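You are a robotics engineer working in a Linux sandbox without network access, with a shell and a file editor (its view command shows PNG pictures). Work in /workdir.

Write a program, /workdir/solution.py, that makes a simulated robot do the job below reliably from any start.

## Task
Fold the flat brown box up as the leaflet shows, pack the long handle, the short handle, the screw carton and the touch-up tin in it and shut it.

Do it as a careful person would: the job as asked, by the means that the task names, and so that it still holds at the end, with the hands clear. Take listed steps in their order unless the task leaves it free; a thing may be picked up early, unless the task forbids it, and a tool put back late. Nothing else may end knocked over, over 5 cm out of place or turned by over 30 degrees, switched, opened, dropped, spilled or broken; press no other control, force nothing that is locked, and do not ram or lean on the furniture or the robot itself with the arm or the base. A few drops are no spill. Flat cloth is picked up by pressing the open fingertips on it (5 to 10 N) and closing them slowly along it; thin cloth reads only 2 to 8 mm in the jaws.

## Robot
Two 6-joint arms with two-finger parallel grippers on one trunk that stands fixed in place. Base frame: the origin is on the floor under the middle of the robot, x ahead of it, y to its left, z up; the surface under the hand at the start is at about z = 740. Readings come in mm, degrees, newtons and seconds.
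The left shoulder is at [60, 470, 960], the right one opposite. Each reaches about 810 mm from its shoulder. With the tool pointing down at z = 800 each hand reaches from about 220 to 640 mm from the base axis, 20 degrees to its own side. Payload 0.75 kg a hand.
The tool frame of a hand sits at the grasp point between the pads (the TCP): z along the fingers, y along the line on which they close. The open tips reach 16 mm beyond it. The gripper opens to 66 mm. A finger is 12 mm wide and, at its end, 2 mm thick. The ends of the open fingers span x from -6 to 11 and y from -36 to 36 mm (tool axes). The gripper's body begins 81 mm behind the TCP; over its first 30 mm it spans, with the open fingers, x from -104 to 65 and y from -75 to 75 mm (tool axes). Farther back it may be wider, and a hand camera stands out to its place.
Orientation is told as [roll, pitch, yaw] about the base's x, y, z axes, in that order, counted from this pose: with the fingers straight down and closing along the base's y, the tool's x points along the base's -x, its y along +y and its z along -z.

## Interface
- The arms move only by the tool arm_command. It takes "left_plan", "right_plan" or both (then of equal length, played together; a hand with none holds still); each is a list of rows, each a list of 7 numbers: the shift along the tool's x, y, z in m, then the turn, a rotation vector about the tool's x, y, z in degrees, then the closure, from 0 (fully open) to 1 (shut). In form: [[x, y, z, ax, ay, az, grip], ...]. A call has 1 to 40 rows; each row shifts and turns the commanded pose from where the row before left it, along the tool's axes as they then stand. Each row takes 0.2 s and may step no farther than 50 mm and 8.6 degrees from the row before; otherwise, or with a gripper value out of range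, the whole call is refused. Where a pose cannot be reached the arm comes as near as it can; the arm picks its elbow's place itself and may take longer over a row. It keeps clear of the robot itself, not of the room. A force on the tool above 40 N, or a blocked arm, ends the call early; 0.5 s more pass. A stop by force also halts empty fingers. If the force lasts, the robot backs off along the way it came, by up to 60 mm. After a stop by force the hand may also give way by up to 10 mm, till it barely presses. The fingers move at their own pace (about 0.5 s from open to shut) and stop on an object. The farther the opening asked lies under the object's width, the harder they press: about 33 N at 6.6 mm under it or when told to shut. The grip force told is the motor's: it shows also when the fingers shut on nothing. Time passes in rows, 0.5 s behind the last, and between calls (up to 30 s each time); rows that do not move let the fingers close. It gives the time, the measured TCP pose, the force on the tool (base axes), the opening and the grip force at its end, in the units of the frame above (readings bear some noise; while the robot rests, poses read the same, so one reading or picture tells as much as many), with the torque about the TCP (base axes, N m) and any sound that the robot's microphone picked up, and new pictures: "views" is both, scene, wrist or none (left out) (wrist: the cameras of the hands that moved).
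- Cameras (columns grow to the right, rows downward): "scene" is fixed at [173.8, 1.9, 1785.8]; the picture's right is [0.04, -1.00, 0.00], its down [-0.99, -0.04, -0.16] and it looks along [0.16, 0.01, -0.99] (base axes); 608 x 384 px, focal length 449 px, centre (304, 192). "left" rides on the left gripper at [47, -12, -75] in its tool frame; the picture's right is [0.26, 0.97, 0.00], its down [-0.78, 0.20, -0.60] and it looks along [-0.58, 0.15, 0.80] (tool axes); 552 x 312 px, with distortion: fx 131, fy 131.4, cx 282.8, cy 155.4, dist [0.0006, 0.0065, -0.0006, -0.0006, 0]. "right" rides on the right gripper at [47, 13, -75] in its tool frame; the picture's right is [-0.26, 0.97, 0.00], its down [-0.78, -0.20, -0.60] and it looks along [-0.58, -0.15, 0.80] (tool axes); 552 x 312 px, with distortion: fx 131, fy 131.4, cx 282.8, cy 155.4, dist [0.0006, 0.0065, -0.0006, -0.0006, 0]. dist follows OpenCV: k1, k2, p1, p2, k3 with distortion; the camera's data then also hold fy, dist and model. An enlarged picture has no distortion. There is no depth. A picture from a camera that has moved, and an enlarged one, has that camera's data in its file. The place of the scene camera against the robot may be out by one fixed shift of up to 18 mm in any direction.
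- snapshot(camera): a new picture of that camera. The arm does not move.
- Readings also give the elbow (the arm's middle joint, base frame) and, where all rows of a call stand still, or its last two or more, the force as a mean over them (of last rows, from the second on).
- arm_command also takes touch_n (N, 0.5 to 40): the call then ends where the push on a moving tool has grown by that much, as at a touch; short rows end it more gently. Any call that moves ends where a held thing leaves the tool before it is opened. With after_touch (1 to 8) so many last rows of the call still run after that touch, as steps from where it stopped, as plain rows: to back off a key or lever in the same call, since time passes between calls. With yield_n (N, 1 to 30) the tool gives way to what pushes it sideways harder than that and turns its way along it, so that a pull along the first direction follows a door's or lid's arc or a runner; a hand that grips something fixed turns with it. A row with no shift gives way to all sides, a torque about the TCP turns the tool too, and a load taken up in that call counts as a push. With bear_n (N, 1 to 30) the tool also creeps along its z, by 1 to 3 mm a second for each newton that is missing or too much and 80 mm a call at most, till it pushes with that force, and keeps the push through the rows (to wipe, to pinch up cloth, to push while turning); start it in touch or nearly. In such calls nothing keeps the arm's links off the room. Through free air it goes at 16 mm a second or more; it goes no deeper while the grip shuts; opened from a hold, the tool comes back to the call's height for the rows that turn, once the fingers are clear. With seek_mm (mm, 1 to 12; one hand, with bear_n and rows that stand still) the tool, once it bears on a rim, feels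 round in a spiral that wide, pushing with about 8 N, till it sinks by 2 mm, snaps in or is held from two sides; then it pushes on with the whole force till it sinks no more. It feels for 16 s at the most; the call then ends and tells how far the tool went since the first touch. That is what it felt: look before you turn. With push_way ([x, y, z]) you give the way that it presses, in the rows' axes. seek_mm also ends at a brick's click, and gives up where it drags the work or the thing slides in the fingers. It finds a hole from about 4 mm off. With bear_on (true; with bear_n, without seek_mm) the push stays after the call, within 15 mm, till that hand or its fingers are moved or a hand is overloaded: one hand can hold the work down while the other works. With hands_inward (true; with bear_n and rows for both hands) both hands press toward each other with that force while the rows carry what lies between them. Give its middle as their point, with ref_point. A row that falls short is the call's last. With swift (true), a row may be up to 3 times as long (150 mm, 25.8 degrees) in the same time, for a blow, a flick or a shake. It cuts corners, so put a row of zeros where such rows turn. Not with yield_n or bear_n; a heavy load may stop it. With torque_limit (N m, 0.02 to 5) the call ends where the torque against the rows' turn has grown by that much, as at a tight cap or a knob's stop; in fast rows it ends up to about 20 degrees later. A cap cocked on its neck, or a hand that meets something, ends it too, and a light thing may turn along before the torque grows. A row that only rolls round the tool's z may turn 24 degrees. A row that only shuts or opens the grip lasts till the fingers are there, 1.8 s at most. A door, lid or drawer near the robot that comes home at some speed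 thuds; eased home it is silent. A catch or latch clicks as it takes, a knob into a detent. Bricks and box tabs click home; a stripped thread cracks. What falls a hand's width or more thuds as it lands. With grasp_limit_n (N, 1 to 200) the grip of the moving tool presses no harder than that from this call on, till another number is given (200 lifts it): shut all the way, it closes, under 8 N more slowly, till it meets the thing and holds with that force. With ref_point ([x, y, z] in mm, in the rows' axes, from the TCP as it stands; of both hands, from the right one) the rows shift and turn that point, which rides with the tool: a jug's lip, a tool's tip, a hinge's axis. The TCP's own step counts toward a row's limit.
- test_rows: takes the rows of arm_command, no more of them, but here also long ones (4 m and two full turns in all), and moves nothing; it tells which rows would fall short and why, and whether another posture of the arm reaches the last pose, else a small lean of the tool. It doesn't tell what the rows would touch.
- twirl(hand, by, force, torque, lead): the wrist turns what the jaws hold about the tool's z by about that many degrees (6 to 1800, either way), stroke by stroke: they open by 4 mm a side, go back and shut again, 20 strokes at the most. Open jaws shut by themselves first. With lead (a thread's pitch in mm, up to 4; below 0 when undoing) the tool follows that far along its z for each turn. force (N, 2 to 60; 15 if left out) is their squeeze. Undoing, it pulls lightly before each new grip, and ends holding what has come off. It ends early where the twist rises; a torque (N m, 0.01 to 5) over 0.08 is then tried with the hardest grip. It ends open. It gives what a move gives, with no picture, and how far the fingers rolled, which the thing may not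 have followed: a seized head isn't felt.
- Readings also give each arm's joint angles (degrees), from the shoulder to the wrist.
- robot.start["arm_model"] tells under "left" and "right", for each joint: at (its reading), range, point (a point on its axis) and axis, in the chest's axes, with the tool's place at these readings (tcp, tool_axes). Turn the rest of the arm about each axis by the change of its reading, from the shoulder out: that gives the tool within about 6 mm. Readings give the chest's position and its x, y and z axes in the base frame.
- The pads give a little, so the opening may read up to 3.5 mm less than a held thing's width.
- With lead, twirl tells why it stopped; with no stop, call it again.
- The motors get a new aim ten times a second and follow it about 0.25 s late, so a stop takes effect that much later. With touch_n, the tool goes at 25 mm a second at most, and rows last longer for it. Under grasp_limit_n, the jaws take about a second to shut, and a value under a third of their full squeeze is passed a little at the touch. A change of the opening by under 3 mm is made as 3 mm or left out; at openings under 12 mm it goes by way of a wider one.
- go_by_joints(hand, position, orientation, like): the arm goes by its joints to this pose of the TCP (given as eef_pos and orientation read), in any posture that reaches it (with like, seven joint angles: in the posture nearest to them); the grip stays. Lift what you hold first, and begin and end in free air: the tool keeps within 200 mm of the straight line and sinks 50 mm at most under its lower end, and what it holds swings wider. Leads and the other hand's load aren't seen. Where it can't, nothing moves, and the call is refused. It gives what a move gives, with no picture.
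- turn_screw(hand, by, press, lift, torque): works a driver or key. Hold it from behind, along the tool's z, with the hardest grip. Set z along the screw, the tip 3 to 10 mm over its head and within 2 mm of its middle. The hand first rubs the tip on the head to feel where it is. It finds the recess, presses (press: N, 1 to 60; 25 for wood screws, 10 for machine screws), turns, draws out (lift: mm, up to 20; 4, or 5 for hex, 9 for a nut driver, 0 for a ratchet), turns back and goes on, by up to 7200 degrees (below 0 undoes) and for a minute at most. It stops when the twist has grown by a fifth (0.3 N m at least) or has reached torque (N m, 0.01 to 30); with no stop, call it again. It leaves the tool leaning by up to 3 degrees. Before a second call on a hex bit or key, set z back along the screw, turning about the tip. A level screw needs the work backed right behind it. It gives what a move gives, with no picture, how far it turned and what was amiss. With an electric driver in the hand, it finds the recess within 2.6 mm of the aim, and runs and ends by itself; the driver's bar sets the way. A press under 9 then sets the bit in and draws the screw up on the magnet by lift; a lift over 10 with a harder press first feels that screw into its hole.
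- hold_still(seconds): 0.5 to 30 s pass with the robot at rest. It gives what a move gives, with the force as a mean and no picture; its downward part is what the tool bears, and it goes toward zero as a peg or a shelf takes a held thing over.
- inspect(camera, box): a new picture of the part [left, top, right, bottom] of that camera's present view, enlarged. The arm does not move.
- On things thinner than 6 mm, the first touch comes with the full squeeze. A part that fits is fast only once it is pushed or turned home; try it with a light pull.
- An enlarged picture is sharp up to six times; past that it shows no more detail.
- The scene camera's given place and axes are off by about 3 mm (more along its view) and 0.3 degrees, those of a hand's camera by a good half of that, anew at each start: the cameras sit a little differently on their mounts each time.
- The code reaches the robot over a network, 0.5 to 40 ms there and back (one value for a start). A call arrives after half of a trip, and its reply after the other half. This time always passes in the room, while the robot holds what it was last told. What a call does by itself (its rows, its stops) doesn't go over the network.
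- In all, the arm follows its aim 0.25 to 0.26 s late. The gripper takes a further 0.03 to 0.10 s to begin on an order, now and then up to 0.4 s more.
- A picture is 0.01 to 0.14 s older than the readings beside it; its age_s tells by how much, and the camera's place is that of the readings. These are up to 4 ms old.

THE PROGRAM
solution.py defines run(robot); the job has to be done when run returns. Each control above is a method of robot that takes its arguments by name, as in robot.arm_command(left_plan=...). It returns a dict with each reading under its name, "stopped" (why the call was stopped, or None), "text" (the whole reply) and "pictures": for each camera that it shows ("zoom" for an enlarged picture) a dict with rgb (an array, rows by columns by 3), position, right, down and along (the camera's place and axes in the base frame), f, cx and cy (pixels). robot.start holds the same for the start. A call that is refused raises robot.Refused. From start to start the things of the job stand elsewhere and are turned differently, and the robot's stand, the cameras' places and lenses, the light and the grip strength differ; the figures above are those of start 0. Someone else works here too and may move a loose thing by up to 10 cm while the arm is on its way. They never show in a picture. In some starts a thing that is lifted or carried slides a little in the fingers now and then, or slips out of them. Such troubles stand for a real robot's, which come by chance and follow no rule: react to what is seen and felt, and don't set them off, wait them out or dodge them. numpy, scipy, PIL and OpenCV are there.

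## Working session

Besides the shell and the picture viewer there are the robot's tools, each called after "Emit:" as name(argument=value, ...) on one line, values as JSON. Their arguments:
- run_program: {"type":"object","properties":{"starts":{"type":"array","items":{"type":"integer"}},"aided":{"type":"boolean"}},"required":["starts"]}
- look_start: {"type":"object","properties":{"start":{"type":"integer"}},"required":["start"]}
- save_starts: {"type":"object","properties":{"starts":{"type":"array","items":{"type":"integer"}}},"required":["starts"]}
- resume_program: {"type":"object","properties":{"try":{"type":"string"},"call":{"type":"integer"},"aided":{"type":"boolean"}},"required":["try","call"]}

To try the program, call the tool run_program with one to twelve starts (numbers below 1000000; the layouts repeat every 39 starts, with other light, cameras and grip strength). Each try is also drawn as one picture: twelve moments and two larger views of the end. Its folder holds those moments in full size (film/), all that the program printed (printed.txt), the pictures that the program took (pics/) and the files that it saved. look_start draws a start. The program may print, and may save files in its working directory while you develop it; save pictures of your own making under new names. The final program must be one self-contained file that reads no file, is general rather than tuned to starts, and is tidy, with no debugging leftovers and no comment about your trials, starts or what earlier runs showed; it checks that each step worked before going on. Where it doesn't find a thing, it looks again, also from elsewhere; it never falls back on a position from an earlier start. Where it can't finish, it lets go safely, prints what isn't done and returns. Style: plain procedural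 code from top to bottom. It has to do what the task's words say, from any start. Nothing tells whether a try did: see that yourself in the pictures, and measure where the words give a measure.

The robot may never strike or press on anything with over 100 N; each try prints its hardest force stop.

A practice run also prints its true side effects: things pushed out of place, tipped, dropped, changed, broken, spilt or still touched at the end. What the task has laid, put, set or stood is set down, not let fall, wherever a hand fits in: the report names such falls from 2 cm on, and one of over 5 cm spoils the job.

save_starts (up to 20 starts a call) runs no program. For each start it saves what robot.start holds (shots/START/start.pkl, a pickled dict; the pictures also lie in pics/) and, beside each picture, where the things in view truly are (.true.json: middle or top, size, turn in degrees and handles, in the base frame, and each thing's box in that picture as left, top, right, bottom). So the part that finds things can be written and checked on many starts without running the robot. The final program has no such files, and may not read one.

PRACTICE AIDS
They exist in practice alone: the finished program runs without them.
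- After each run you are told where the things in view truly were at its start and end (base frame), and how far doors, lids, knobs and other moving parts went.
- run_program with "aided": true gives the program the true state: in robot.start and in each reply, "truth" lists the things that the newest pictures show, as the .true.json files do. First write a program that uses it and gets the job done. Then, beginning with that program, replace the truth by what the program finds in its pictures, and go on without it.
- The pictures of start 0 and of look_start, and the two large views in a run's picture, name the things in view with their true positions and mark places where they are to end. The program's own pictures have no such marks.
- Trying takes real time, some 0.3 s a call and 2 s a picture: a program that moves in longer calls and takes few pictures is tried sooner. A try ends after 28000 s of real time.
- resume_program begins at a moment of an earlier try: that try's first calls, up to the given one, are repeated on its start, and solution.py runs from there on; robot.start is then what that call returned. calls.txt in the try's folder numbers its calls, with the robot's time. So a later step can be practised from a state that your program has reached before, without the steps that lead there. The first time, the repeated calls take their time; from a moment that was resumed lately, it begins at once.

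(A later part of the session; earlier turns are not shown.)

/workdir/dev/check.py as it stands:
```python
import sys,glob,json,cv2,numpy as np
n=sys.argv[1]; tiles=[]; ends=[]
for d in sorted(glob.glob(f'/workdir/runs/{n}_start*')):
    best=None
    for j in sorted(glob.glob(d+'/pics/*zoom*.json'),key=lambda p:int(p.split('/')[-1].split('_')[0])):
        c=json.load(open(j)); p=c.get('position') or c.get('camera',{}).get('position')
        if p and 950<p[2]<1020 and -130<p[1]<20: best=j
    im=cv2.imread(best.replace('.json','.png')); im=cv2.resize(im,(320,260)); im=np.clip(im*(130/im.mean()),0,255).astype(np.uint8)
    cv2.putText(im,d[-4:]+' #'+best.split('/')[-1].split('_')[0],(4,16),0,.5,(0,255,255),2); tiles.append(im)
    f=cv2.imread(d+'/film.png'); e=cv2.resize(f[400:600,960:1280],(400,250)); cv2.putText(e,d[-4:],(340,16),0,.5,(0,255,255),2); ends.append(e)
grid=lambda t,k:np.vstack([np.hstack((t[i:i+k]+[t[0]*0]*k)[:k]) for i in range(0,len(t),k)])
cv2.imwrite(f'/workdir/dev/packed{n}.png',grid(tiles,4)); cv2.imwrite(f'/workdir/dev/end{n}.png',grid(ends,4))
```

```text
truly, parts that move: flat brown box front wall turns from 90 (shut) to 0 (open) degrees: -0 at the start, -0 to 90.6 on the way, 89.4 at the end; flat brown box left side turns from 90 (shut) to 0 (open) degrees: 0 at the start, 0 to 147.2 on the way, 91.5 at the end; flat brown box left front ear turns from 90 (shut) to 0 (open) degrees: -0 at the start, -24.9 to 155.7 on the way, 89.6 at the end; flat brown box wall top turns from 90 (shut) to 0 (open) degrees: -0 at the start, -0 to 90.7 on the way, 83.7 at the end; flat brown box inner wall turns from 90 (shut) to 0 (open) degrees: 0 at the start, 0 to 110.4 on the way, 95.4 at the end; flat brown box back wall turns from 90 (shut) to 0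 (open) degrees: -0 at the start, -2.6 to 90.7 on the way, 87.9 at the end; flat brown box left back ear turns from 90 (shut) to 0 (open) degrees: 0 at the start, -25.2 to 172 on the way, 95.5 at the end; flat brown box right side turns from 90 (shut) to 0 (open) degrees: 0 at the start, 0 to 146.9 on the way, 89.6 at the end
The box is folded, packed and shut.

start 3036: the program ran to its end; ended at 1091 s after 468 calls; force stops 0; side effects: none; picture: runs/126_start3036/film.png
truly, at the start (base frame, mm): flat brown box middle [372.0, 190.0, 741.0], turned -1.0 degrees; long handle middle [292.0, -52.0, 748.0], turned -8.0 degrees; flat brown box inside top [372.0, 192.0, 743.0], turned -1.0 degrees; short handle middle [396.0, -272.0, 748.0], turned 91.0 degrees; screw carton middle [415.0, -87.0, 750.0], turned -157.0 degrees; touch-up tin middle [397.0, -165.0, 751.0], turned 79.0 degrees; flat brown box front wall middle [370.0, 75.0, 741.0], turned to -0.0 degrees (shut 90.0, open 0.0); flat brown box wall top middle [369.0, 47.0, 741.0], turned to -0.0 degrees (shut 90.0, open 0.0); flat brown box left front ear middle [244.0, 76.0, 741.0], turned to -0.0 degrees (shut 90.0, open 0.0); flat brown box left side middle [247.0, 193.0, 741.0], turned to 0.0 degrees (shut 90.0, open 0.0); flat brown box inner wall middle [369.0, 20.0, 741.0], turned to 0.0 degrees (shut 90.0, open 0.0); flat brown box right front ear middle [495.0, 70.0, 741.0], turned to -0.0 degrees (shut 90.0, open 0.0); flat brown box right side middle [498.0, 188.0, 741.0], turned to 0.0 degrees (shut 90.0, open 0.0); flat brown box back wall middle [375.0, 306.0, 741.0], turned to -0.0 degrees (shut 90.0, open 0.0); flat brown box left back ear middle [249.0, 308.0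, 741.0], turned to 0.0 degrees (shut 90.0, open 0.0); flat brown box right back ear middle [500.0, 303.0, 741.0], turned to 0.0 degrees (shut 90.0, open 0.0)
truly, at the end (base frame, mm): flat brown box middle [387.0, -63.0, 741.0], turned -1.0 degrees; flat brown box inside top [387.0, -61.0, 743.0], turned -1.0 degrees; flat brown box wall top middle [386.0, -152.0, 790.0], turned to 85.4 degrees (shut 90.0, open 0.0); flat brown box front wall middle [386.0, -155.0, 766.0], turned to 89.4 degrees (shut 90.0, open 0.0); flat brown box lid flap middle [386.0, -144.0, 770.0], turned to 87.8 degrees (shut 90.0, open 0.0); flat brown box inner wall middle [386.0, -148.0, 766.0], turned to 93.7 degrees (shut 90.0, open 0.0); flat brown box lid middle [387.0, -57.0, 790.0], turned to 91.9 degrees (shut 90.0, open 0.0); leaflet middle [631.0, 288.0, 873.0], turned -89.0 degrees; flat brown box right lid wing middle [481.0, -61.0, 771.0], turned to 98.0 degrees (shut 90.0, open 0.0); flat brown box right side middle [489.0, -65.0, 766.0], turned to 89.6 degrees (shut 90.0, open 0.0); flat brown box left lid wing middle [291.0, -58.0, 771.0], turned to 93.5 degrees (shut 90.0, open 0.0); flat brown box left side middle [286.0, -62.0, 766.0], turned to 91.5 degrees (shut 90.0, open 0.0); flat brown box back wall middle [388.0, 29.0, 766.0], turned to 88.0 degrees (shut 90.0, open 0.0); flat brown box right back ear middle [463.0, 22.0, 766.0], turned to 94.3 degrees (shut 90.0, open 0.0); flat brown box left back ear middle [314.0, 23.0, 765.0], turned to 96.3 degrees (shut 90.0, open 0.0); packed carton middle [715.0, -252.0, 890.0], turned -95.0 degrees
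truly, parts that move: flat brown box front wall turns from 90 (shut) to 0 (open) degrees: -0 at the start, -0 to 90.6 on the way, 89.4 at the end; flat brown box wall top turns from 90 (shut) to 0 (open) degrees: -0 at the start, -0 to 93.9 on the way, 85.4 at the end; flat brown box left front ear turns from 90 (shut) to 0 (open) degrees: -0 at the start, -28.3 to 155.6 on the way, 89.6 at the end; flat brown box left side turns from 90 (shut) to 0 (open) degrees: 0 at the start, 0 to 148.8 on the way, 91.5 at the end; flat brown box inner wall turns from 90 (shut) to 0 (open) degrees: 0 at the start, 0 to 109.1 on the way, 93.7 at the end; flat brown box right front ear turns from 90 (shut) to 0 (open) degrees: -0 at the start, -15.9 to 144.4 on the way, 89.6 at the end; flat brown box right side turns from 90 (shut) to 0 (open) degrees: 0 at the start, 0 to 143.8 on the way, 89.6 at the end; flat brown box back wall turns from 90 (shut) to 0 (open) degrees: -0 at the start, -1.5 to 90.7 on the way, 88 at the end
The box is folded, packed and shut.

start 3037: the program ran to its end; ended at 1069 s after 447 calls; force stops 0; side effects: none; picture: runs/126_start3037/film.png
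truly, at the start (base frame, mm): flat brown box middle [430.0, 191.0, 741.0], turned 3.0 degrees; long handle middle [283.0, -91.0, 748.0], turned 146.0 degrees; flat brown box inside top [430.0, 193.0, 743.0], turned 3.0 degrees; short handle middle [290.0, -247.0, 748.0], turned 153.0 degrees; screw carton middle [411.0, -183.0, 750.0], turned -161.0 degrees; touch-up tin middle [527.0, -86.0, 751.0], turned 66.0 degrees; flat brown box left side middle [304.0, 185.0, 741.0], turned to 0.0 degrees (shut 90.0, open 0.0); flat brown box left front ear middle [310.0, 68.0, 741.0], turned to -0.0 degrees (shut 90.0, open 0.0); flat brown box front wall middle [436.0, 76.0, 741.0], turned to -0.0 degrees (shut 90.0, open 0.0); flat brown box wall top middle [437.0, 48.0, 741.0], turned to -0.0 degrees (shut 90.0, open 0.0); flat brown box inner wall middle [438.0, 21.0, 741.0], turned to 0.0 degrees (shut 90.0, open 0.0); flat brown box left back ear middle [299.0, 300.0, 741.0], turned to 0.0 degrees (shut 90.0, open 0.0); flat brown box back wall middle [424.0, 307.0, 741.0], turned to -0.0 degrees (shut 90.0, open 0.0); flat brown box right side middle [555.0, 198.0, 741.0], turned to 0.0 degrees (shut 90.0, open 0.0); flat brown box right front ear middle [561.0, 80.0, 741.0], turned to -0.0 degrees (shut 90.0, open 0.0); packed carton middle [715.0, -302.0, 890.0], turned -95.0 degrees
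truly, at the end (base frame, mm): flat brown box middle [403.0, -61.0, 741.0], turned -4.0 degrees; flat brown box inside top [403.0, -60.0, 743.0], turned -4.0 degrees; touch-up tin middle [455.0, -92.0, 754.0], turned -39.0 degrees; flat brown box wall top middle [397.0, -150.0, 790.0], turned to 86.8 degrees (shut 90.0, open 0.0); flat brown box front wall middle [397.0, -153.0, 766.0], turned to 89.4 degrees (shut 90.0, open 0.0); flat brown box lid flap middle [398.0, -142.0, 768.0], turned to 87.4 degrees (shut 90.0, open 0.0); flat brown box inner wall middle [397.0, -146.0, 766.0], turned to 92.3 degrees (shut 90.0, open 0.0); flat brown box lid middle [403.0, -55.0, 789.0], turned to 92.4 degrees (shut 90.0, open 0.0); flat brown box right lid wing middle [497.0, -64.0, 770.0], turned to 97.9 degrees (shut 90.0, open 0.0); flat brown box right side middle [504.0, -68.0, 766.0], turned to 89.6 degrees (shut 90.0, open 0.0); flat brown box left lid wing middle [307.0, -52.0, 770.0], turned to 93.4 degrees (shut 90.0, open 0.0); flat brown box left side middle [302.0, -55.0, 766.0], turned to 91.1 degrees (shut 90.0, open 0.0); flat brown box back wall middle [408.0, 31.0, 766.0], turned to 88.1 degrees (shut 90.0, open 0.0); packed carton middle [715.0, -302.0, 890.0], turned -95.0 degrees; leaflet middle [684.0, 167.0, 873.0], turned -87.0 degrees; flat brown box left back ear middle [334.0, 28.0, 765.0], turned to 96.3 degrees (shut 90.0, open 0.0)
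truly, parts that move: flat brown box left side turns from 90 (shut) to 0 (open) degrees: 0 at the start, 0 to 146.4 on the way, 91.1 at the end; flat brown box left front ear turns from 90 (shut) to 0 (open) degrees: -0 at the start, -22.9 to 156.6 on the way, 89.6 at the end; flat brown box front wall turns from 90 (shut) to 0 (open) degrees: -0 at the start, -0 to 90.6 on the way, 89.4 at the end; flat brown box wall top turns from 90 (shut) to 0 (open) degrees: -0 at the start, -0 to 97.3 on the way, 86.8 at the end; flat brown box inner wall turns from 90 (shut) to 0 (open) degrees: 0 at the start, 0 to 99.9 on the way, 92.3 at the end; flat brown box left back ear turns from 90 (shut) to 0 (open) degrees: 0 at the start, -23.2 to 172 on the way, 96.3 at the end; flat brown box back wall turns from 90 (shut) to 0 (open) degrees: -0 at the start, -0.7 to 90.8 on the way, 88.1 at the end; flat brown box right side turns from 90 (shut) to 0 (open) degrees: 0 at the start, 0 to 147.3 on the way, 89.6 at the end
The box is folded, packed and shut.

start 3038: the program ran to its end; ended at 1082 s after 451 calls; force stops 0; side effects: none; picture: runs/126_start3038/film.png
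truly, at the start (base frame, mm): flat brown box middle [387.0, 274.0, 741.0], turned 16.0 degrees; long handle middle [433.0, -22.0, 748.0], turned -10.0 degrees; flat brown box inside top [387.0, 276.0, 743.0], turned 16.0 degrees; short handle middle [459.0, -157.0, 748.0], turned 136.0 degrees; screw carton middle [573.0, -108.0, 750.0], turned -60.0 degrees; touch-up tin middle [263.0, -241.0, 751.0], turned 63.0 degrees; flat brown box front wall middle [419.0, 163.0, 741.0], turned to -0.0 degrees (shut 90.0, open 0.0); flat brown box wall top middle [426.0, 137.0, 741.0], turned to -0.0 degrees (shut 90.0, open 0.0); flat brown box left front ear middle [299.0, 127.0, 741.0], turned to -0.0 degrees (shut 90.0, open 0.0); flat brown box left side middle [266.0, 240.0, 741.0], turned to 0.0 degrees (shut 90.0, open 0.0); flat brown box inner wall middle [434.0, 111.0, 741.0], turned to 0.0 degrees (shut 90.0, open 0.0); flat brown box right front ear middle [540.0, 196.0, 741.0], turned to -0.0 degrees (shut 90.0, open 0.0); flat brown box right side middle [508.0, 309.0, 741.0], turned to 0.0 degrees (shut 90.0, open 0.0); flat brown box back wall middle [356.0, 386.0, 741.0], turned to -0.0 degrees (shut 90.0, open 0.0); flat brown box left back ear middle [235.0, 351.0, 741.0], turned to 0.0 degrees (shut 90.0, open 0.0); leaflet middle [683.0, 233.0, 873.0], turned -84.0 degrees
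truly, at the end (base frame, mm): flat brown box middle [401.0, -63.0, 741.0], turned -2.0 degrees; flat brown box inside top [401.0, -62.0, 743.0], turned -2.0 degrees; flat brown box wall top middle [398.0, -152.0, 790.0], turned to 83.8 degrees (shut 90.0, open 0.0); flat brown box front wall middle [398.0, -155.0, 766.0], turned to 89.4 degrees (shut 90.0, open 0.0); flat brown box lid flap middle [398.0, -144.0, 770.0], turned to 87.7 degrees (shut 90.0, open 0.0); flat brown box inner wall middle [398.0, -148.0, 767.0], turned to 95.3 degrees (shut 90.0, open 0.0); flat brown box lid middle [401.0, -57.0, 789.0], turned to 92.1 degrees (shut 90.0, open 0.0); flat brown box right lid wing middle [496.0, -63.0, 771.0], turned to 97.8 degrees (shut 90.0, open 0.0); flat brown box right side middle [503.0, -67.0, 766.0], turned to 89.6 degrees (shut 90.0, open 0.0); flat brown box left lid wing middle [306.0, -57.0, 771.0], turned to 94.1 degrees (shut 90.0, open 0.0); flat brown box left side middle [300.0, -60.0, 766.0], turned to 91.5 degrees (shut 90.0, open 0.0); leaflet middle [683.0, 233.0, 873.0], turned -84.0 degrees; flat brown box back wall middle [404.0, 29.0, 766.0], turned to 88.0 degrees (shut 90.0, open 0.0); flat brown box left back ear middle [330.0, 25.0, 765.0], turned to 96.2 degrees (shut 90.0, open 0.0); flat brown box right back ear middle [479.0, 20.0, 766.0], turned to 94.6 degrees (shut 90.0, open 0.0); packed carton middle [765.0, -252.0, 890.0], turned -95.0 degrees
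truly, parts that move: flat brown box front wall turns from 90 (shut) to 0 (open) degrees: -0 at the start, -0 to 90.6 on the way, 89.4 at the end; flat brown box wall top turns from 90 (shut) to 0 (open) degrees: -0 at the start, -0 to 90 on the way, 83.8 at the end; flat brown box left front ear turns from 90 (shut) to 0 (open) degrees: -0 at the start, -24.5 to 154.6 on the way, 89.6 at the end; flat brown box left side turns from 90 (shut) to 0 (open) degrees: 0 at the start, 0 to 147.1 on the way, 91.5 at the end; flat brown box inner wall turns from 90 (shut) to 0 (open) degrees: 0 at the start, 0 to 109.2 on the way, 95.3 at the end; flat brown box right front ear turns from 90 (shut) to 0 (open) degrees: -0 at the start, -18.8 to 147.5 on the way, 89.6 at the end; flat brown box right side turns from 90 (shut) to 0 (open) degrees: 0 at the start, 0 to 144.9 on the way, 89.6 at the end; flat brown box back wall turns from 90 (shut) to 0 (open) degrees: -0 at the start, -2.9 to 90.7 on the way, 88 at the end
The box is folded, packed and shut.

start 3039: the program ran to its end; ended at 1045 s after 448 calls; force stops 0; side effects: none; picture: runs/126_start3039/film.png
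truly, at the start (base frame, mm): flat brown box middle [401.0, 183.0, 741.0], turned 26.0 degrees; long handle middle [570.0, -100.0, 748.0], turned 102.0 degrees; flat brown box inside top [400.0, 184.0, 743.0], turned 26.0 degrees; short handle middle [486.0, -240.0, 748.0], turned 43.0 degrees; screw carton middle [338.0, -80.0, 750.0], turned -175.0 degrees; touch-up tin middle [300.0, -140.0, 751.0], turned -8.0 degrees; flat brown box left side middle [289.0, 127.0, 741.0], turned to 0.0 degrees (shut 90.0, open 0.0); flat brown box left front ear middle [341.0, 22.0, 741.0], turned to -0.0 degrees (shut 90.0, open 0.0); flat brown box front wall middle [453.0, 79.0, 741.0], turned to -0.0 degrees (shut 90.0, open 0.0); flat brown box wall top middle [465.0, 55.0, 741.0], turned to -0.0 degrees (shut 90.0, open 0.0); flat brown box inner wall middle [477.0, 31.0, 741.0], turned to -0.0 degrees (shut 90.0, open 0.0); flat brown box left back ear middle [238.0, 230.0, 741.0], turned to 0.0 degrees (shut 90.0, open 0.0); flat brown box back wall middle [350.0, 287.0, 741.0], turned to -0.0 degrees (shut 90.0, open 0.0); flat brown box right side middle [514.0, 239.0, 741.0], turned to 0.0 degrees (shut 90.0, open 0.0); flat brown box right front ear middle [566.0, 134.0, 741.0], turned to -0.0 degrees (shut 90.0, open 0.0); flat brown box right back ear middle [462.0, 342.0, 741.0], turned to 0.0 degrees (shut 90.0, open 0.0)
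truly, at the end (base frame, mm): flat brown box middle [394.0, -66.0, 741.0], turned -2.0 degrees; flat brown box inside top [394.0, -64.0, 743.0], turned -2.0 degrees; short handle middle [367.0, -64.0, 751.0], turned -1.0 degrees; flat brown box wall top middle [391.0, -154.0, 790.0], turned to 83.1 degrees (shut 90.0, open 0.0); flat brown box lid flap middle [391.0, -146.0, 770.0], turned to 87.9 degrees (shut 90.0, open 0.0); flat brown box front wall middle [391.0, -157.0, 766.0], turned to 89.4 degrees (shut 90.0, open 0.0); flat brown box inner wall middle [391.0, -150.0, 767.0], turned to 95.9 degrees (shut 90.0, open 0.0); flat brown box lid middle [394.0, -59.0, 790.0], turned to 91.8 degrees (shut 90.0, open 0.0); flat brown box right lid wing middle [488.0, -65.0, 771.0], turned to 97.9 degrees (shut 90.0, open 0.0); flat brown box right side middle [495.0, -68.0, 766.0], turned to 89.6 degrees (shut 90.0, open 0.0); flat brown box left lid wing middle [298.0, -60.0, 771.0], turned to 92.9 degrees (shut 90.0, open 0.0); flat brown box left side middle [293.0, -63.0, 766.0], turned to 91.5 degrees (shut 90.0, open 0.0); flat brown box back wall middle [396.0, 27.0, 766.0], turned to 88.0 degrees (shut 90.0, open 0.0); flat brown box left back ear middle [322.0, 21.0, 765.0], turned to 96.8 degrees (shut 90.0, open 0.0); flat brown box right back ear middle [471.0, 18.0, 766.0], turned to 94.8 degrees (shut 90.0, open 0.0); leaflet middle [741.0, 127.0, 873.0], turned -85.0 degrees
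truly, parts that move: flat brown box left side turns from 90 (shut) to 0 (open) degrees: 0 at the start, 0 to 148.8 on the way, 91.5 at the end; flat brown box left front ear turns from 90 (shut) to 0 (open) degrees: -0 at the start, -28.3 to 157 on the way, 89.6 at the end; flat brown box front wall turns from 90 (shut) to 0 (open) degrees: -0 at the start, -0 to 90.6 on the way, 89.4 at the end; flat brown box wall top turns from 90 (shut) to 0 (open) degrees: -0 at the start, -0 to 86.3 on the way, 83.1 at the end; flat brown box inner wall turns from 90 (shut) to 0 (open) degrees: -0 at the start, -0 to 110.9 on the way, 95.9 at the end; flat brown box left back ear turns from 90 (shut) to 0 (open) degrees: 0 at the start, -28.5 to 172 on the way, 96.8 at the end; flat brown box back wall turns from 90 (shut) to 0 (open) degrees: -0 at the start, -0.8 to 90.8 on the way, 88 at the end; flat brown box right side turns from 90 (shut) to 0 (open) degrees: 0 at the start, 0 to 145.2 on the way, 89.6 at the end
The box is folded, packed and shut.

start 3040: the program ran to its end; ended at 1102 s after 470 calls; force stops 0; side effects: none; picture: runs/126_start3040/film.png
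truly, at the start (base frame, mm): flat brown box middle [263.0, 191.0, 741.0], turned -2.0 degrees; long handle middle [477.0, -99.0, 748.0], turned 52.0 degrees; flat brown box inside top [263.0, 193.0, 743.0], turned -2.0 degrees; short handle middle [260.0, -181.0, 748.0], turned -6.0 degrees; screw carton middle [340.0, -263.0, 750.0], turned 165.0 degrees; touch-up tin middle [266.0, -91.0, 751.0], turned 162.0 degrees; flat brown box right side middle [389.0, 186.0, 741.0], turned to 0.0 degrees (shut 90.0, open 0.0); flat brown box front wall middle [259.0, 75.0, 741.0], turned to -0.0 degrees (shut 90.0, open 0.0); flat brown box right front ear middle [384.0, 69.0, 741.0], turned to -0.0 degrees (shut 90.0, open 0.0); flat brown box wall top middle [257.0, 48.0, 741.0], turned to -0.0 degrees (shut 90.0, open 0.0); flat brown box inner wall middle [256.0, 21.0, 741.0], turned to 0.0 degrees (shut 90.0, open 0.0); flat brown box back wall middle [268.0, 307.0, 741.0], turned to -0.0 degrees (shut 90.0, open 0.0); flat brown box right back ear middle [393.0, 301.0, 741.0], turned to 0.0 degrees (shut 90.0, open 0.0); leaflet middle [630.0, 236.0, 873.0], turned -79.0 degrees; flat brown box lid middle [272.0, 417.0, 741.0], turned to 0.0 degrees (shut 90.0, open 0.0); flat brown box right lid wing middle [388.0, 416.0, 741.0], turned to 0.0 degrees (shut 90.0, open 0.0)
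truly, at the end (base frame, mm): flat brown box middle [395.0, -57.0, 741.0], turned 1.0 degrees; flat brown box inside top [395.0, -55.0, 743.0], turned 1.0 degrees; flat brown box wall top middle [397.0, -146.0, 790.0], turned to 85.2 degrees (shut 90.0, open 0.0); flat brown box front wall middle [397.0, -149.0, 766.0], turned to 89.4 degrees (shut 90.0, open 0.0); flat brown box lid flap middle [397.0, -138.0, 770.0], turned to 87.8 degrees (shut 90.0, open 0.0); flat brown box inner wall middle [397.0, -142.0, 767.0], turned to 94.0 degrees (shut 90.0, open 0.0); flat brown box lid middle [395.0, -51.0, 789.0], turned to 92.0 degrees (shut 90.0, open 0.0); flat brown box left lid wing middle [299.0, -56.0, 771.0], turned to 93.3 degrees (shut 90.0, open 0.0); leaflet middle [636.0, 236.0, 873.0], turned -80.0 degrees; flat brown box right lid wing middle [489.0, -52.0, 771.0], turned to 98.2 degrees (shut 90.0, open 0.0); flat brown box left side middle [294.0, -59.0, 766.0], turned to 90.8 degrees (shut 90.0, open 0.0); flat brown box right side middle [497.0, -55.0, 766.0], turned to 89.6 degrees (shut 90.0, open 0.0); flat brown box back wall middle [393.0, 35.0, 766.0], turned to 88.1 degrees (shut 90.0, open 0.0); flat brown box right back ear middle [468.0, 30.0, 766.0], turned to 95.2 degrees (shut 90.0, open 0.0); flat brown box left back ear middle [319.0, 27.0, 765.0], turned to 96.2 degrees (shut 90.0, open 0.0); packed carton middle [715.0, -302.0, 890.0], turned -95.0 degrees
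truly, parts that move: flat brown box right side turns from 90 (shut) to 0 (open) degrees: 0 at the start, 0 to 146 on the way, 89.6 at the end; flat brown box front wall turns from 90 (shut) to 0 (open) degrees: -0 at the start, -0 to 90.6 on the way, 89.4 at the end; flat brown box right front ear turns from 90 (shut) to 0 (open) degrees: -0 at the start, -21.4 to 145.5 on the way, 89.6 at the end; flat brown box wall top turns from 90 (shut) to 0 (open) degrees: -0 at the start, -0 to 94.5 on the way, 85.2 at the end; flat brown box inner wall turns from 90 (shut) to 0 (open) degrees: 0 at the start, 0 to 109.9 on the way, 94 at the end; flat brown box back wall turns from 90 (shut) to 0 (open) degrees: -0 at the start, -5.9 to 90.7 on the way, 88.1 at the end; flat brown box right back ear turns from 90 (shut) to 0 (open) degrees: 0 at the start, -21.7 to 172 on the way, 95.2 at the end; flat brown box lid turns from 90 (shut) to 0 (open) degrees: 0 at the start, -1.9 to 92 on the way, 92 at the end
The box is folded, packed and shut.

start 3041: the program ran to its end; ended at 1086 s after 452 calls; force stops 0; side effects: none; picture: runs/126_start3041/film.png
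truly, at the start (base frame, mm): flat brown box middle [378.0, 200.0, 741.0], turned 14.0 degrees; long handle middle [440.0, -78.0, 748.0], turned -163.0 degrees; flat brown box inside top [378.0, 201.0, 743.0], turned 14.0 degrees; short handle middle [301.0, -162.0, 748.0], turned -171.0 degrees; screw carton middle [603.0, -135.0, 750.0], turned -174.0 degrees; touch-up tin middle [421.0, -178.0, 751.0], turned 112.0 degrees; flat brown box front wall middle [407.0, 87.0, 741.0], turned to -0.0 degrees (shut 90.0, open 0.0); flat brown box left front ear middle [286.0, 55.0, 741.0], turned to -0.0 degrees (shut 90.0, open 0.0); flat brown box wall top middle [414.0, 61.0, 741.0], turned to -0.0 degrees (shut 90.0, open 0.0); flat brown box inner wall middle [420.0, 35.0, 741.0], turned to 0.0 degrees (shut 90.0, open 0.0); flat brown box left side middle [256.0, 168.0, 741.0], turned to 0.0 degrees (shut 90.0, open 0.0); flat brown box right front ear middle [529.0, 117.0, 741.0], turned to -0.0 degrees (shut 90.0, open 0.0); flat brown box right side middle [500.0, 231.0, 741.0], turned to 0.0 degrees (shut 90.0, open 0.0); flat brown box back wall middle [350.0, 312.0, 741.0], turned to -0.0 degrees (shut 90.0, open 0.0); flat brown box left back ear middle [228.0, 280.0, 741.0], turned to 0.0 degrees (shut 90.0, open 0.0); flat brown box right back ear middle [471.0, 342.0, 741.0], turned to 0.0 degrees (shut 90.0, open 0.0)
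truly, at the end (base frame, mm): flat brown box middle [397.0, -58.0, 741.0], turned -4.0 degrees; flat brown box inside top [397.0, -56.0, 743.0], turned -4.0 degrees; screw carton middle [378.0, -101.0, 753.0], turned -2.0 degrees; flat brown box wall top middle [391.0, -146.0, 790.0], turned to 82.8 degrees (shut 90.0, open 0.0); flat brown box front wall middle [390.0, -149.0, 766.0], turned to 89.4 degrees (shut 90.0, open 0.0); flat brown box lid flap middle [391.0, -138.0, 770.0], turned to 87.6 degrees (shut 90.0, open 0.0); flat brown box inner wall middle [391.0, -142.0, 767.0], turned to 96.3 degrees (shut 90.0, open 0.0); flat brown box lid middle [397.0, -51.0, 789.0], turned to 92.1 degrees (shut 90.0, open 0.0); flat brown box right lid wing middle [491.0, -61.0, 771.0], turned to 97.9 degrees (shut 90.0, open 0.0); flat brown box right side middle [498.0, -65.0, 766.0], turned to 89.6 degrees (shut 90.0, open 0.0); flat brown box left lid wing middle [301.0, -47.0, 771.0], turned to 93.2 degrees (shut 90.0, open 0.0); flat brown box left side middle [296.0, -50.0, 766.0], turned to 91.5 degrees (shut 90.0, open 0.0); flat brown box back wall middle [403.0, 35.0, 766.0], turned to 87.9 degrees (shut 90.0, open 0.0); flat brown box left back ear middle [329.0, 33.0, 765.0], turned to 95.3 degrees (shut 90.0, open 0.0); flat brown box right back ear middle [478.0, 23.0, 766.0], turned to 93.7 degrees (shut 90.0, open 0.0); leaflet middle [689.0, 146.0, 873.0], turned -103.0 degrees
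truly, parts that move: flat brown box front wall turns from 90 (shut) to 0 (open) degrees: -0 at the start, -0 to 90.6 on the way, 89.4 at the end; flat brown box left front ear turns from 90 (shut) to 0 (open) degrees: -0 at the start, -26.8 to 158 on the way, 89.6 at the end; flat brown box wall top turns from 90 (shut) to 0 (open) degrees: -0 at the start, -0 to 86.4 on the way, 82.8 at the end; flat brown box inner wall turns from 90 (shut) to 0 (open) degrees: 0 at the start, 0 to 110.8 on the way, 96.3 at the end; flat brown box left side turns from 90 (shut) to 0 (open) degrees: 0 at the start, 0 to 148.1 on the way, 91.5 at the end; flat brown box right front ear turns from 90 (shut) to 0 (open) degrees: -0 at the start, -19.3 to 144.8 on the way, 89.6 at the end; flat brown box right side turns from 90 (shut) to 0 (open) degrees: 0 at the start, 0 to 145.1 on the way, 89.6 at the end; flat brown box back wall turns from 90 (shut) to 0 (open) degrees: -0 at the start, -5.2 to 90.7 on the way, 87.9 at the end
The box is folded, packed and shut.

start 3042: the program ran to its end; ended at 1024 s after 426 calls; force stops 0; side effects: none; picture: runs/126_start3042/film.png
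truly, at the start (base frame, mm): flat brown box middle [444.0, 77.0, 741.0], turned -7.0 degrees; long handle middle [564.0, -198.0, 748.0], turned 90.0 degrees; flat brown box inside top [444.0, 79.0, 743.0], turned -7.0 degrees; short handle middle [334.0, -157.0, 748.0], turned -140.0 degrees; screw carton middle [468.0, -229.0, 750.0], turned 77.0 degrees; touch-up tin middle [293.0, -296.0, 751.0], turned 133.0 degrees; flat brown box left side middle [319.0, 93.0, 741.0], turned to 0.0 degrees (shut 90.0, open 0.0); flat brown box left front ear middle [304.0, -23.0, 741.0], turned to 0.0 degrees (shut 90.0, open 0.0); flat brown box inner wall middle [422.0, -91.0, 742.0], turned to 0.0 degrees (shut 90.0, open 0.0); flat brown box wall top middle [426.0, -65.0, 742.0], turned to 0.0 degrees (shut 90.0, open 0.0); flat brown box left back ear middle [334.0, 207.0, 741.0], turned to 0.0 degrees (shut 90.0, open 0.0); flat brown box front wall middle [429.0, -38.0, 742.0], turned to 0.0 degrees (shut 90.0, open 0.0); flat brown box back wall middle [458.0, 192.0, 741.0], turned to 0.0 degrees (shut 90.0, open 0.0); flat brown box right front ear middle [553.0, -55.0, 742.0], turned to -0.0 degrees (shut 90.0, open 0.0); flat brown box left lid wing middle [358.0, 319.0, 741.0], turned to 0.0 degrees (shut 90.0, open 0.0); flat brown box right side middle [568.0, 62.0, 741.0], turned to 0.0 degrees (shut 90.0, open 0.0)
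truly, at the end (base frame, mm): flat brown box middle [398.0, -64.0, 741.0], turned -4.0 degrees; flat brown box inside top [398.0, -62.0, 743.0], turned -4.0 degrees; screw carton middle [372.0, -108.0, 753.0], turned 177.0 degrees; flat brown box wall top middle [393.0, -152.0, 790.0], turned to 82.5 degrees (shut 90.0, open 0.0); flat brown box lid flap middle [393.0, -144.0, 770.0], turned to 88.0 degrees (shut 90.0, open 0.0); flat brown box front wall middle [393.0, -156.0, 766.0], turned to 89.5 degrees (shut 90.0, open 0.0); flat brown box inner wall middle [393.0, -149.0, 767.0], turned to 96.6 degrees (shut 90.0, open 0.0); flat brown box lid middle [399.0, -58.0, 790.0], turned to 91.7 degrees (shut 90.0, open 0.0); flat brown box right lid wing middle [493.0, -67.0, 771.0], turned to 98.0 degrees (shut 90.0, open 0.0); flat brown box right side middle [500.0, -70.0, 766.0], turned to 89.6 degrees (shut 90.0, open 0.0); flat brown box left lid wing middle [303.0, -55.0, 771.0], turned to 92.4 degrees (shut 90.0, open 0.0); flat brown box left side middle [298.0, -58.0, 766.0], turned to 91.5 degrees (shut 90.0, open 0.0); flat brown box back wall middle [404.0, 28.0, 766.0], turned to 88.0 degrees (shut 90.0, open 0.0); flat brown box left back ear middle [330.0, 25.0, 765.0], turned to 96.7 degrees (shut 90.0, open 0.0); flat brown box right back ear middle [478.0, 17.0, 766.0], turned to 94.4 degrees (shut 90.0, open 0.0); leaflet middle [697.0, 115.0, 873.0], turned -93.0 degrees
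truly, parts that move: flat brown box left side turns from 90 (shut) to 0 (open) degrees: 0 at the start, 0 to 148.7 on the way, 91.5 at the end; flat brown box left front ear turns from 90 (shut) to 0 (open) degrees: 0 at the start, -28.1 to 158.7 on the way, 89.6 at the end; flat brown box inner wall turns from 90 (shut) to 0 (open) degrees: 0 at the start, 0 to 110.7 on the way, 96.6 at the end; flat brown box wall top turns from 90 (shut) to 0 (open) degrees: 0 at the start, 0 to 86.8 on the way, 82.5 at the end; flat brown box left back ear turns from 90 (shut) to 0 (open) degrees: 0 at the start, -28.2 to 172 on the way, 96.7 at the end; flat brown box front wall turns from 90 (shut) to 0 (open) degrees: 0 at the start, 0 to 90.6 on the way, 89.5 at the end; flat brown box back wall turns from 90 (shut) to 0 (open) degrees: 0 at the start, -1.6 to 90.8 on the way, 88 at the end; flat brown box right front ear turns from 90 (shut) to 0 (open) degrees: -0 at the start, -21.2 to 150.5 on the way, 89.6 at the end
The box is folded, packed and shut.

start 3043: the program ran to its end; ended at 1007 s after 421 calls; force stops 0; side effects: none; picture: runs/126_start3043/film.png
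truly, at the start (base frame, mm): flat brown box middle [360.0, 67.0, 741.0], turned 13.0 degrees; long handle middle [377.0, -172.0, 748.0], turned -3.0 degrees; flat brown box inside top [359.0, 69.0, 743.0], turned 13.0 degrees; short handle middle [263.0, -312.0, 748.0], turned -173.0 degrees; screw carton middle [566.0, -366.0, 750.0], turned 166.0 degrees; touch-up tin middle [467.0, -243.0, 751.0], turned -77.0 degrees; flat brown box left side middle [237.0, 38.0, 741.0], turned to 0.0 degrees (shut 90.0, open 0.0); flat brown box left front ear middle [264.0, -76.0, 741.0], turned to -0.0 degrees (shut 90.0, open 0.0); flat brown box front wall middle [386.0, -46.0, 741.0], turned to -0.0 degrees (shut 90.0, open 0.0); flat brown box wall top middle [393.0, -72.0, 741.0], turned to -0.0 degrees (shut 90.0, open 0.0); flat brown box left back ear middle [211.0, 150.0, 741.0], turned to 0.0 degrees (shut 90.0, open 0.0); flat brown box back wall middle [333.0, 180.0, 741.0], turned to -0.0 degrees (shut 90.0, open 0.0); flat brown box inner wall middle [399.0, -99.0, 741.0], turned to 0.0 degrees (shut 90.0, open 0.0); flat brown box right side middle [482.0, 96.0, 741.0], turned to 0.0 degrees (shut 90.0, open 0.0); flat brown box right front ear middle [509.0, -18.0, 741.0], turned to -0.0 degrees (shut 90.0, open 0.0); packed carton middle [765.0, -402.0, 890.0], turned -95.0 degrees
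truly, at the end (base frame, mm): flat brown box middle [406.0, -62.0, 741.0], turned -3.0 degrees; flat brown box inside top [406.0, -60.0, 743.0], turned -3.0 degrees; flat brown box wall top middle [401.0, -150.0, 790.0], turned to 83.2 degrees (shut 90.0, open 0.0); flat brown box front wall middle [401.0, -154.0, 766.0], turned to 89.4 degrees (shut 90.0, open 0.0); flat brown box lid flap middle [402.0, -142.0, 769.0], turned to 87.6 degrees (shut 90.0, open 0.0); flat brown box inner wall middle [401.0, -147.0, 767.0], turned to 95.9 degrees (shut 90.0, open 0.0); flat brown box lid middle [406.0, -55.0, 789.0], turned to 92.2 degrees (shut 90.0, open 0.0); flat brown box right lid wing middle [500.0, -63.0, 771.0], turned to 98.2 degrees (shut 90.0, open 0.0); flat brown box right side middle [507.0, -67.0, 766.0], turned to 89.6 degrees (shut 90.0, open 0.0); flat brown box left lid wing middle [310.0, -54.0, 771.0], turned to 93.4 degrees (shut 90.0, open 0.0); flat brown box left side middle [305.0, -57.0, 766.0], turned to 91.4 degrees (shut 90.0, open 0.0); flat brown box back wall middle [410.0, 30.0, 766.0], turned to 87.9 degrees (shut 90.0, open 0.0); flat brown box left back ear middle [336.0, 27.0, 765.0], turned to 95.7 degrees (shut 90.0, open 0.0); flat brown box right back ear middle [485.0, 20.0, 766.0], turned to 93.8 degrees (shut 90.0, open 0.0); leaflet middle [708.0, 149.0, 873.0], turned -94.0 degrees; packed carton middle [765.0, -402.0, 890.0], turned -95.0 degrees
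truly, parts that move: flat brown box left side turns from 90 (shut) to 0 (open) degrees: 0 at the start, 0 to 148 on the way, 91.4 at the end; flat brown box left front ear turns from 90 (shut) to 0 (open) degrees: -0 at the start, -27 to 158.4 on the way, 89.6 at the end; flat brown box front wall turns from 90 (shut) to 0 (open) degrees: -0 at the start, -0 to 90.6 on the way, 89.4 at the end; flat brown box wall top turns from 90 (shut) to 0 (open) degrees: -0 at the start, -0 to 87.5 on the way, 83.2 at the end; flat brown box left back ear turns from 90 (shut) to 0 (open) degrees: 0 at the start, -27.3 to 172 on the way, 95.7 at the end; flat brown box back wall turns from 90 (shut) to 0 (open) degrees: -0 at the start, -1.2 to 90.7 on the way, 87.9 at the end; flat brown box inner wall turns from 90 (shut) to 0 (open) degrees: 0 at the start, 0 to 110 on the way, 95.9 at the end; flat brown box right side turns from 90 (shut) to 0 (open) degrees: 0 at the start, 0 to 147.5 on the way, 89.6 at the end
The box is folded, packed and shut.

start 3044: the program ran to its end; ended at 1031 s after 428 calls; force stops 0; side effects: none; picture: runs/126_start3044/film.png
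truly, at the start (base frame, mm): flat brown box middle [300.0, 78.0, 741.0], turned -3.0 degrees; long handle middle [261.0, -157.0, 748.0], turned -3.0 degrees; flat brown box inside top [300.0, 79.0, 743.0], turned -3.0 degrees; short handle middle [400.0, -165.0, 748.0], turned 141.0 degrees; screw carton middle [312.0, -252.0, 750.0], turned 0.0 degrees; touch-up tin middle [495.0, -288.0, 751.0], turned -70.0 degrees; packed carton middle [715.0, -352.0, 890.0], turned -95.0 degrees; flat brown box front wall middle [294.0, -38.0, 741.0], turned to -0.0 degrees (shut 90.0, open 0.0); packed carton middle [715.0, -360.0, 790.0], turned -86.0 degrees; flat brown box left side middle [174.0, 85.0, 741.0], turned to 0.0 degrees (shut 90.0, open 0.0); flat brown box wall top middle [292.0, -65.0, 741.0], turned to -0.0 degrees (shut 90.0, open 0.0); flat brown box back wall middle [306.0, 193.0, 741.0], turned to -0.0 degrees (shut 90.0, open 0.0); flat brown box right side middle [425.0, 71.0, 741.0], turned to 0.0 degrees (shut 90.0, open 0.0); flat brown box left front ear middle [168.0, -33.0, 742.0], turned to -0.0 degrees (shut 90.0, open 0.0); flat brown box inner wall middle [291.0, -92.0, 741.0], turned to -0.0 degrees (shut 90.0, open 0.0); flat brown box right front ear middle [419.0, -46.0, 741.0], turned to 0.0 degrees (shut 90.0, open 0.0)
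truly, at the end (base frame, mm): flat brown box middle [398.0, -62.0, 741.0], turned -5.0 degrees; flat brown box inside top [398.0, -61.0, 743.0], turned -5.0 degrees; short handle middle [370.0, -58.0, 751.0], turned -5.0 degrees; flat brown box wall top middle [391.0, -151.0, 790.0], turned to 83.1 degrees (shut 90.0, open 0.0); flat brown box front wall middle [390.0, -154.0, 766.0], turned to 89.4 degrees (shut 90.0, open 0.0); flat brown box lid flap middle [391.0, -143.0, 769.0], turned to 87.6 degrees (shut 90.0, open 0.0); flat brown box inner wall middle [391.0, -147.0, 767.0], turned to 96.0 degrees (shut 90.0, open 0.0); flat brown box lid middle [398.0, -56.0, 789.0], turned to 92.2 degrees (shut 90.0, open 0.0); flat brown box right lid wing middle [492.0, -67.0, 771.0], turned to 98.0 degrees (shut 90.0, open 0.0); flat brown box right side middle [499.0, -71.0, 766.0], turned to 89.6 degrees (shut 90.0, open 0.0); flat brown box left lid wing middle [302.0, -51.0, 770.0], turned to 92.7 degrees (shut 90.0, open 0.0); flat brown box left side middle [297.0, -54.0, 766.0], turned to 91.5 degrees (shut 90.0, open 0.0); flat brown box back wall middle [405.0, 30.0, 766.0], turned to 88.0 degrees (shut 90.0, open 0.0); flat brown box left back ear middle [331.0, 29.0, 765.0], turned to 96.3 degrees (shut 90.0, open 0.0); flat brown box right back ear middle [479.0, 17.0, 766.0], turned to 94.3 degrees (shut 90.0, open 0.0); packed carton middle [715.0, -352.0, 890.0], turned -95.0 degrees
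truly, parts that move: flat brown box front wall turns from 90 (shut) to 0 (open) degrees: -0 at the start, -0 to 90.6 on the way, 89.4 at the end; flat brown box left side turns from 90 (shut) to 0 (open) degrees: 0 at the start, 0 to 147.3 on the way, 91.5 at the end; flat brown box wall top turns from 90 (shut) to 0 (open) degrees: -0 at the start, -0 to 89 on the way, 83.1 at the end; flat brown box back wall turns from 90 (shut) to 0 (open) degrees: -0 at the start, -1.5 to 90.7 on the way, 88 at the end; flat brown box right side turns from 90 (shut) to 0 (open) degrees: 0 at the start, 0 to 152.1 on the way, 89.6 at the end; flat brown box left front ear turns from 90 (shut) to 0 (open) degrees: -0 at the start, -24.9 to 156.9 on the way, 89.6 at the end; flat brown box inner wall turns from 90 (shut) to 0 (open) degrees: -0 at the start, -0 to 110.4 on the way, 96 at the end; flat brown box right front ear turns from 90 (shut) to 0 (open) degrees: 0 at the start, -47.3 to 156.7 on the way, 89.6 at the end
The box is folded, packed and shut.
```

```bash
cd /workdir && cp solution.py fallback_126.py && python3 dev/check.py 126; for d in runs/126_start*; do cmp -s $d/solution.py solution.py || echo differs $d; done; grep -c . runs/126_start*/printed.txt | tr '\n' ' '; awk 'length>120' solution.py; grep -n -i -E 'truth|open\(|pickle|\bstart [0-9]|trial|debug|TODO' solution.py; grep -n '^import\|^from' solution.py
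```

```text
runs/126_start3033/printed.txt:2 runs/126_start3034/printed.txt:3 runs/126_start3035/printed.txt:1 runs/126_start3036/printed.txt:1 runs/126_start3037/printed.txt:1 runs/126_start3038/printed.txt:1 runs/126_start3039/printed.txt:1 runs/126_start3040/printed.txt:1 runs/126_start3041/printed.txt:1 runs/126_start3042/printed.txt:1 runs/126_start3043/printed.txt:1 runs/126_start3044/printed.txt:1 556:                    while (trial := score(values + sign * step)) > best:
557:                        best, values = trial, values + sign * step
619:        trials = np.array([values])
622:            trials = np.repeat(trials, len(angles), 0)
623:            trials[:, 3 + index] = np.resize(angles, len(trials))
624:        values = max([values, *trials], key=score)
9:import cv2
10:import numpy as np
11:from scipy.ndimage import map_coordinates
12:from scipy.optimize import least_squares
```

View /workdir/dev/packed126.png

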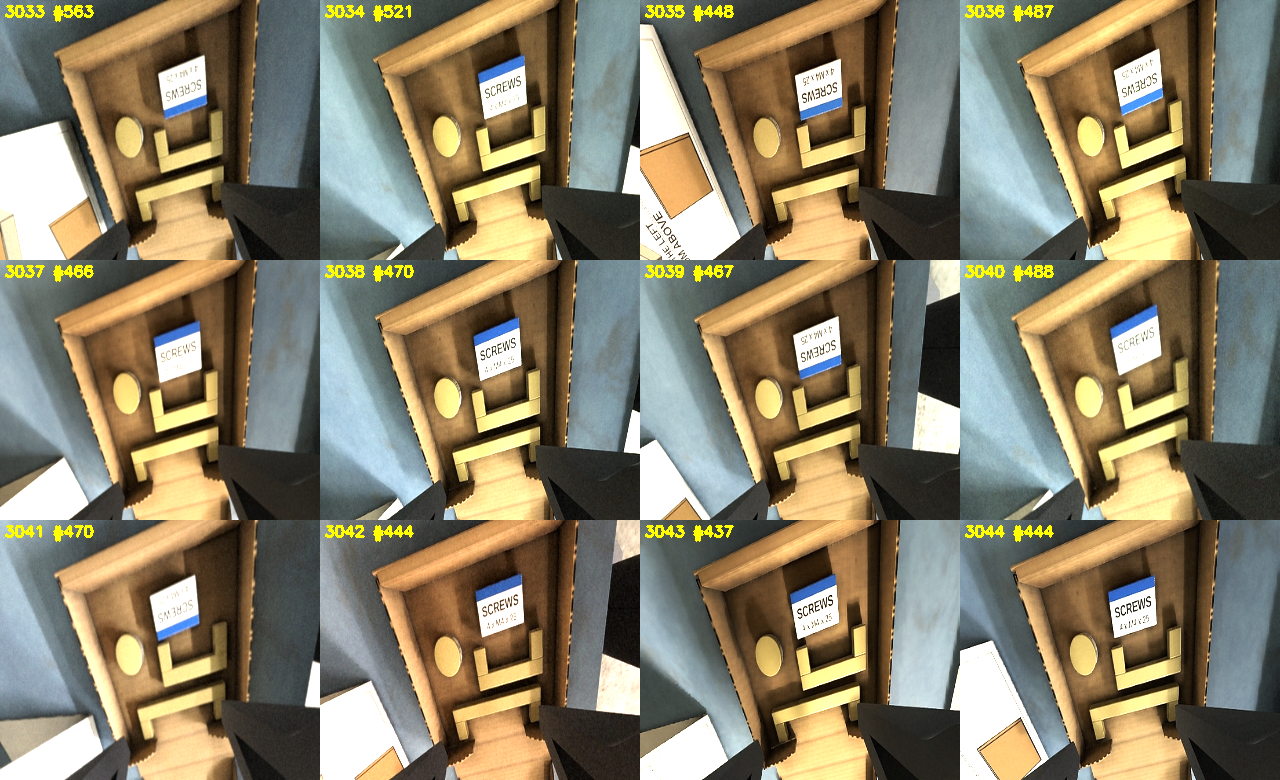

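View /workdir/dev/end126.png

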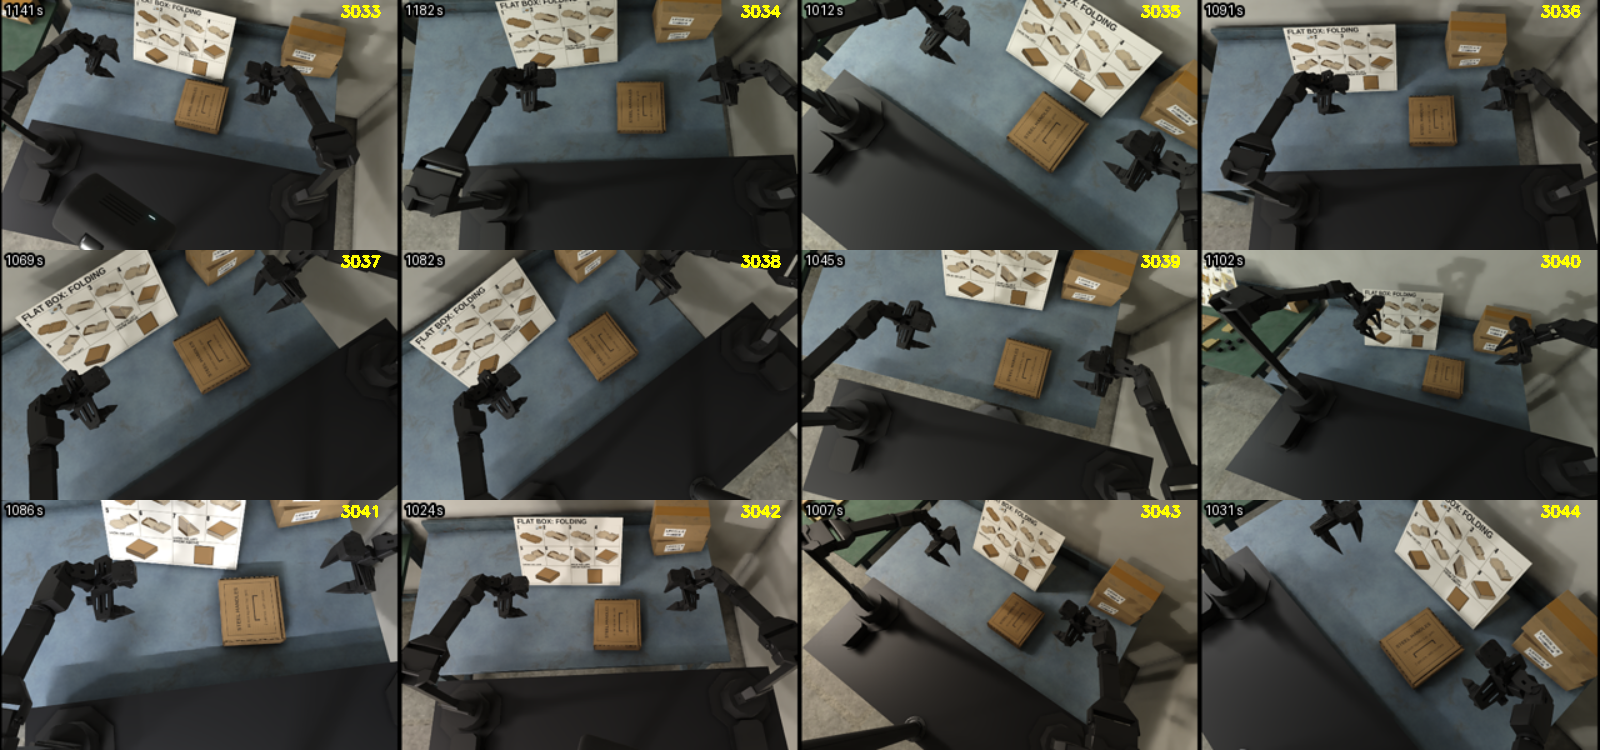

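```bash
cd /workdir && cmp solution.py fallback_126.py && cmp solution.py dev/main.py && echo same && wc -l solution.py && python3 -m py_compile solution.py && echo compiles && grep -nE "open\(|pickle|np\.load|imread|imwrite|truth" solution.py; ls -t | head -20
```

```text
same
1851 solution.py
compiles
__pycache__
dev
fallback_126.py
runs
solution.py
fallback_124.py
src_ctx18
fallback_120.py
fallback_118b.py
src_ctx17
shots
fallback_107.py
src_ctx16
src_ctx15
fallback_102.py
src_ctx14
fallback_099.py
fallback_098.py
src_ctx13
```

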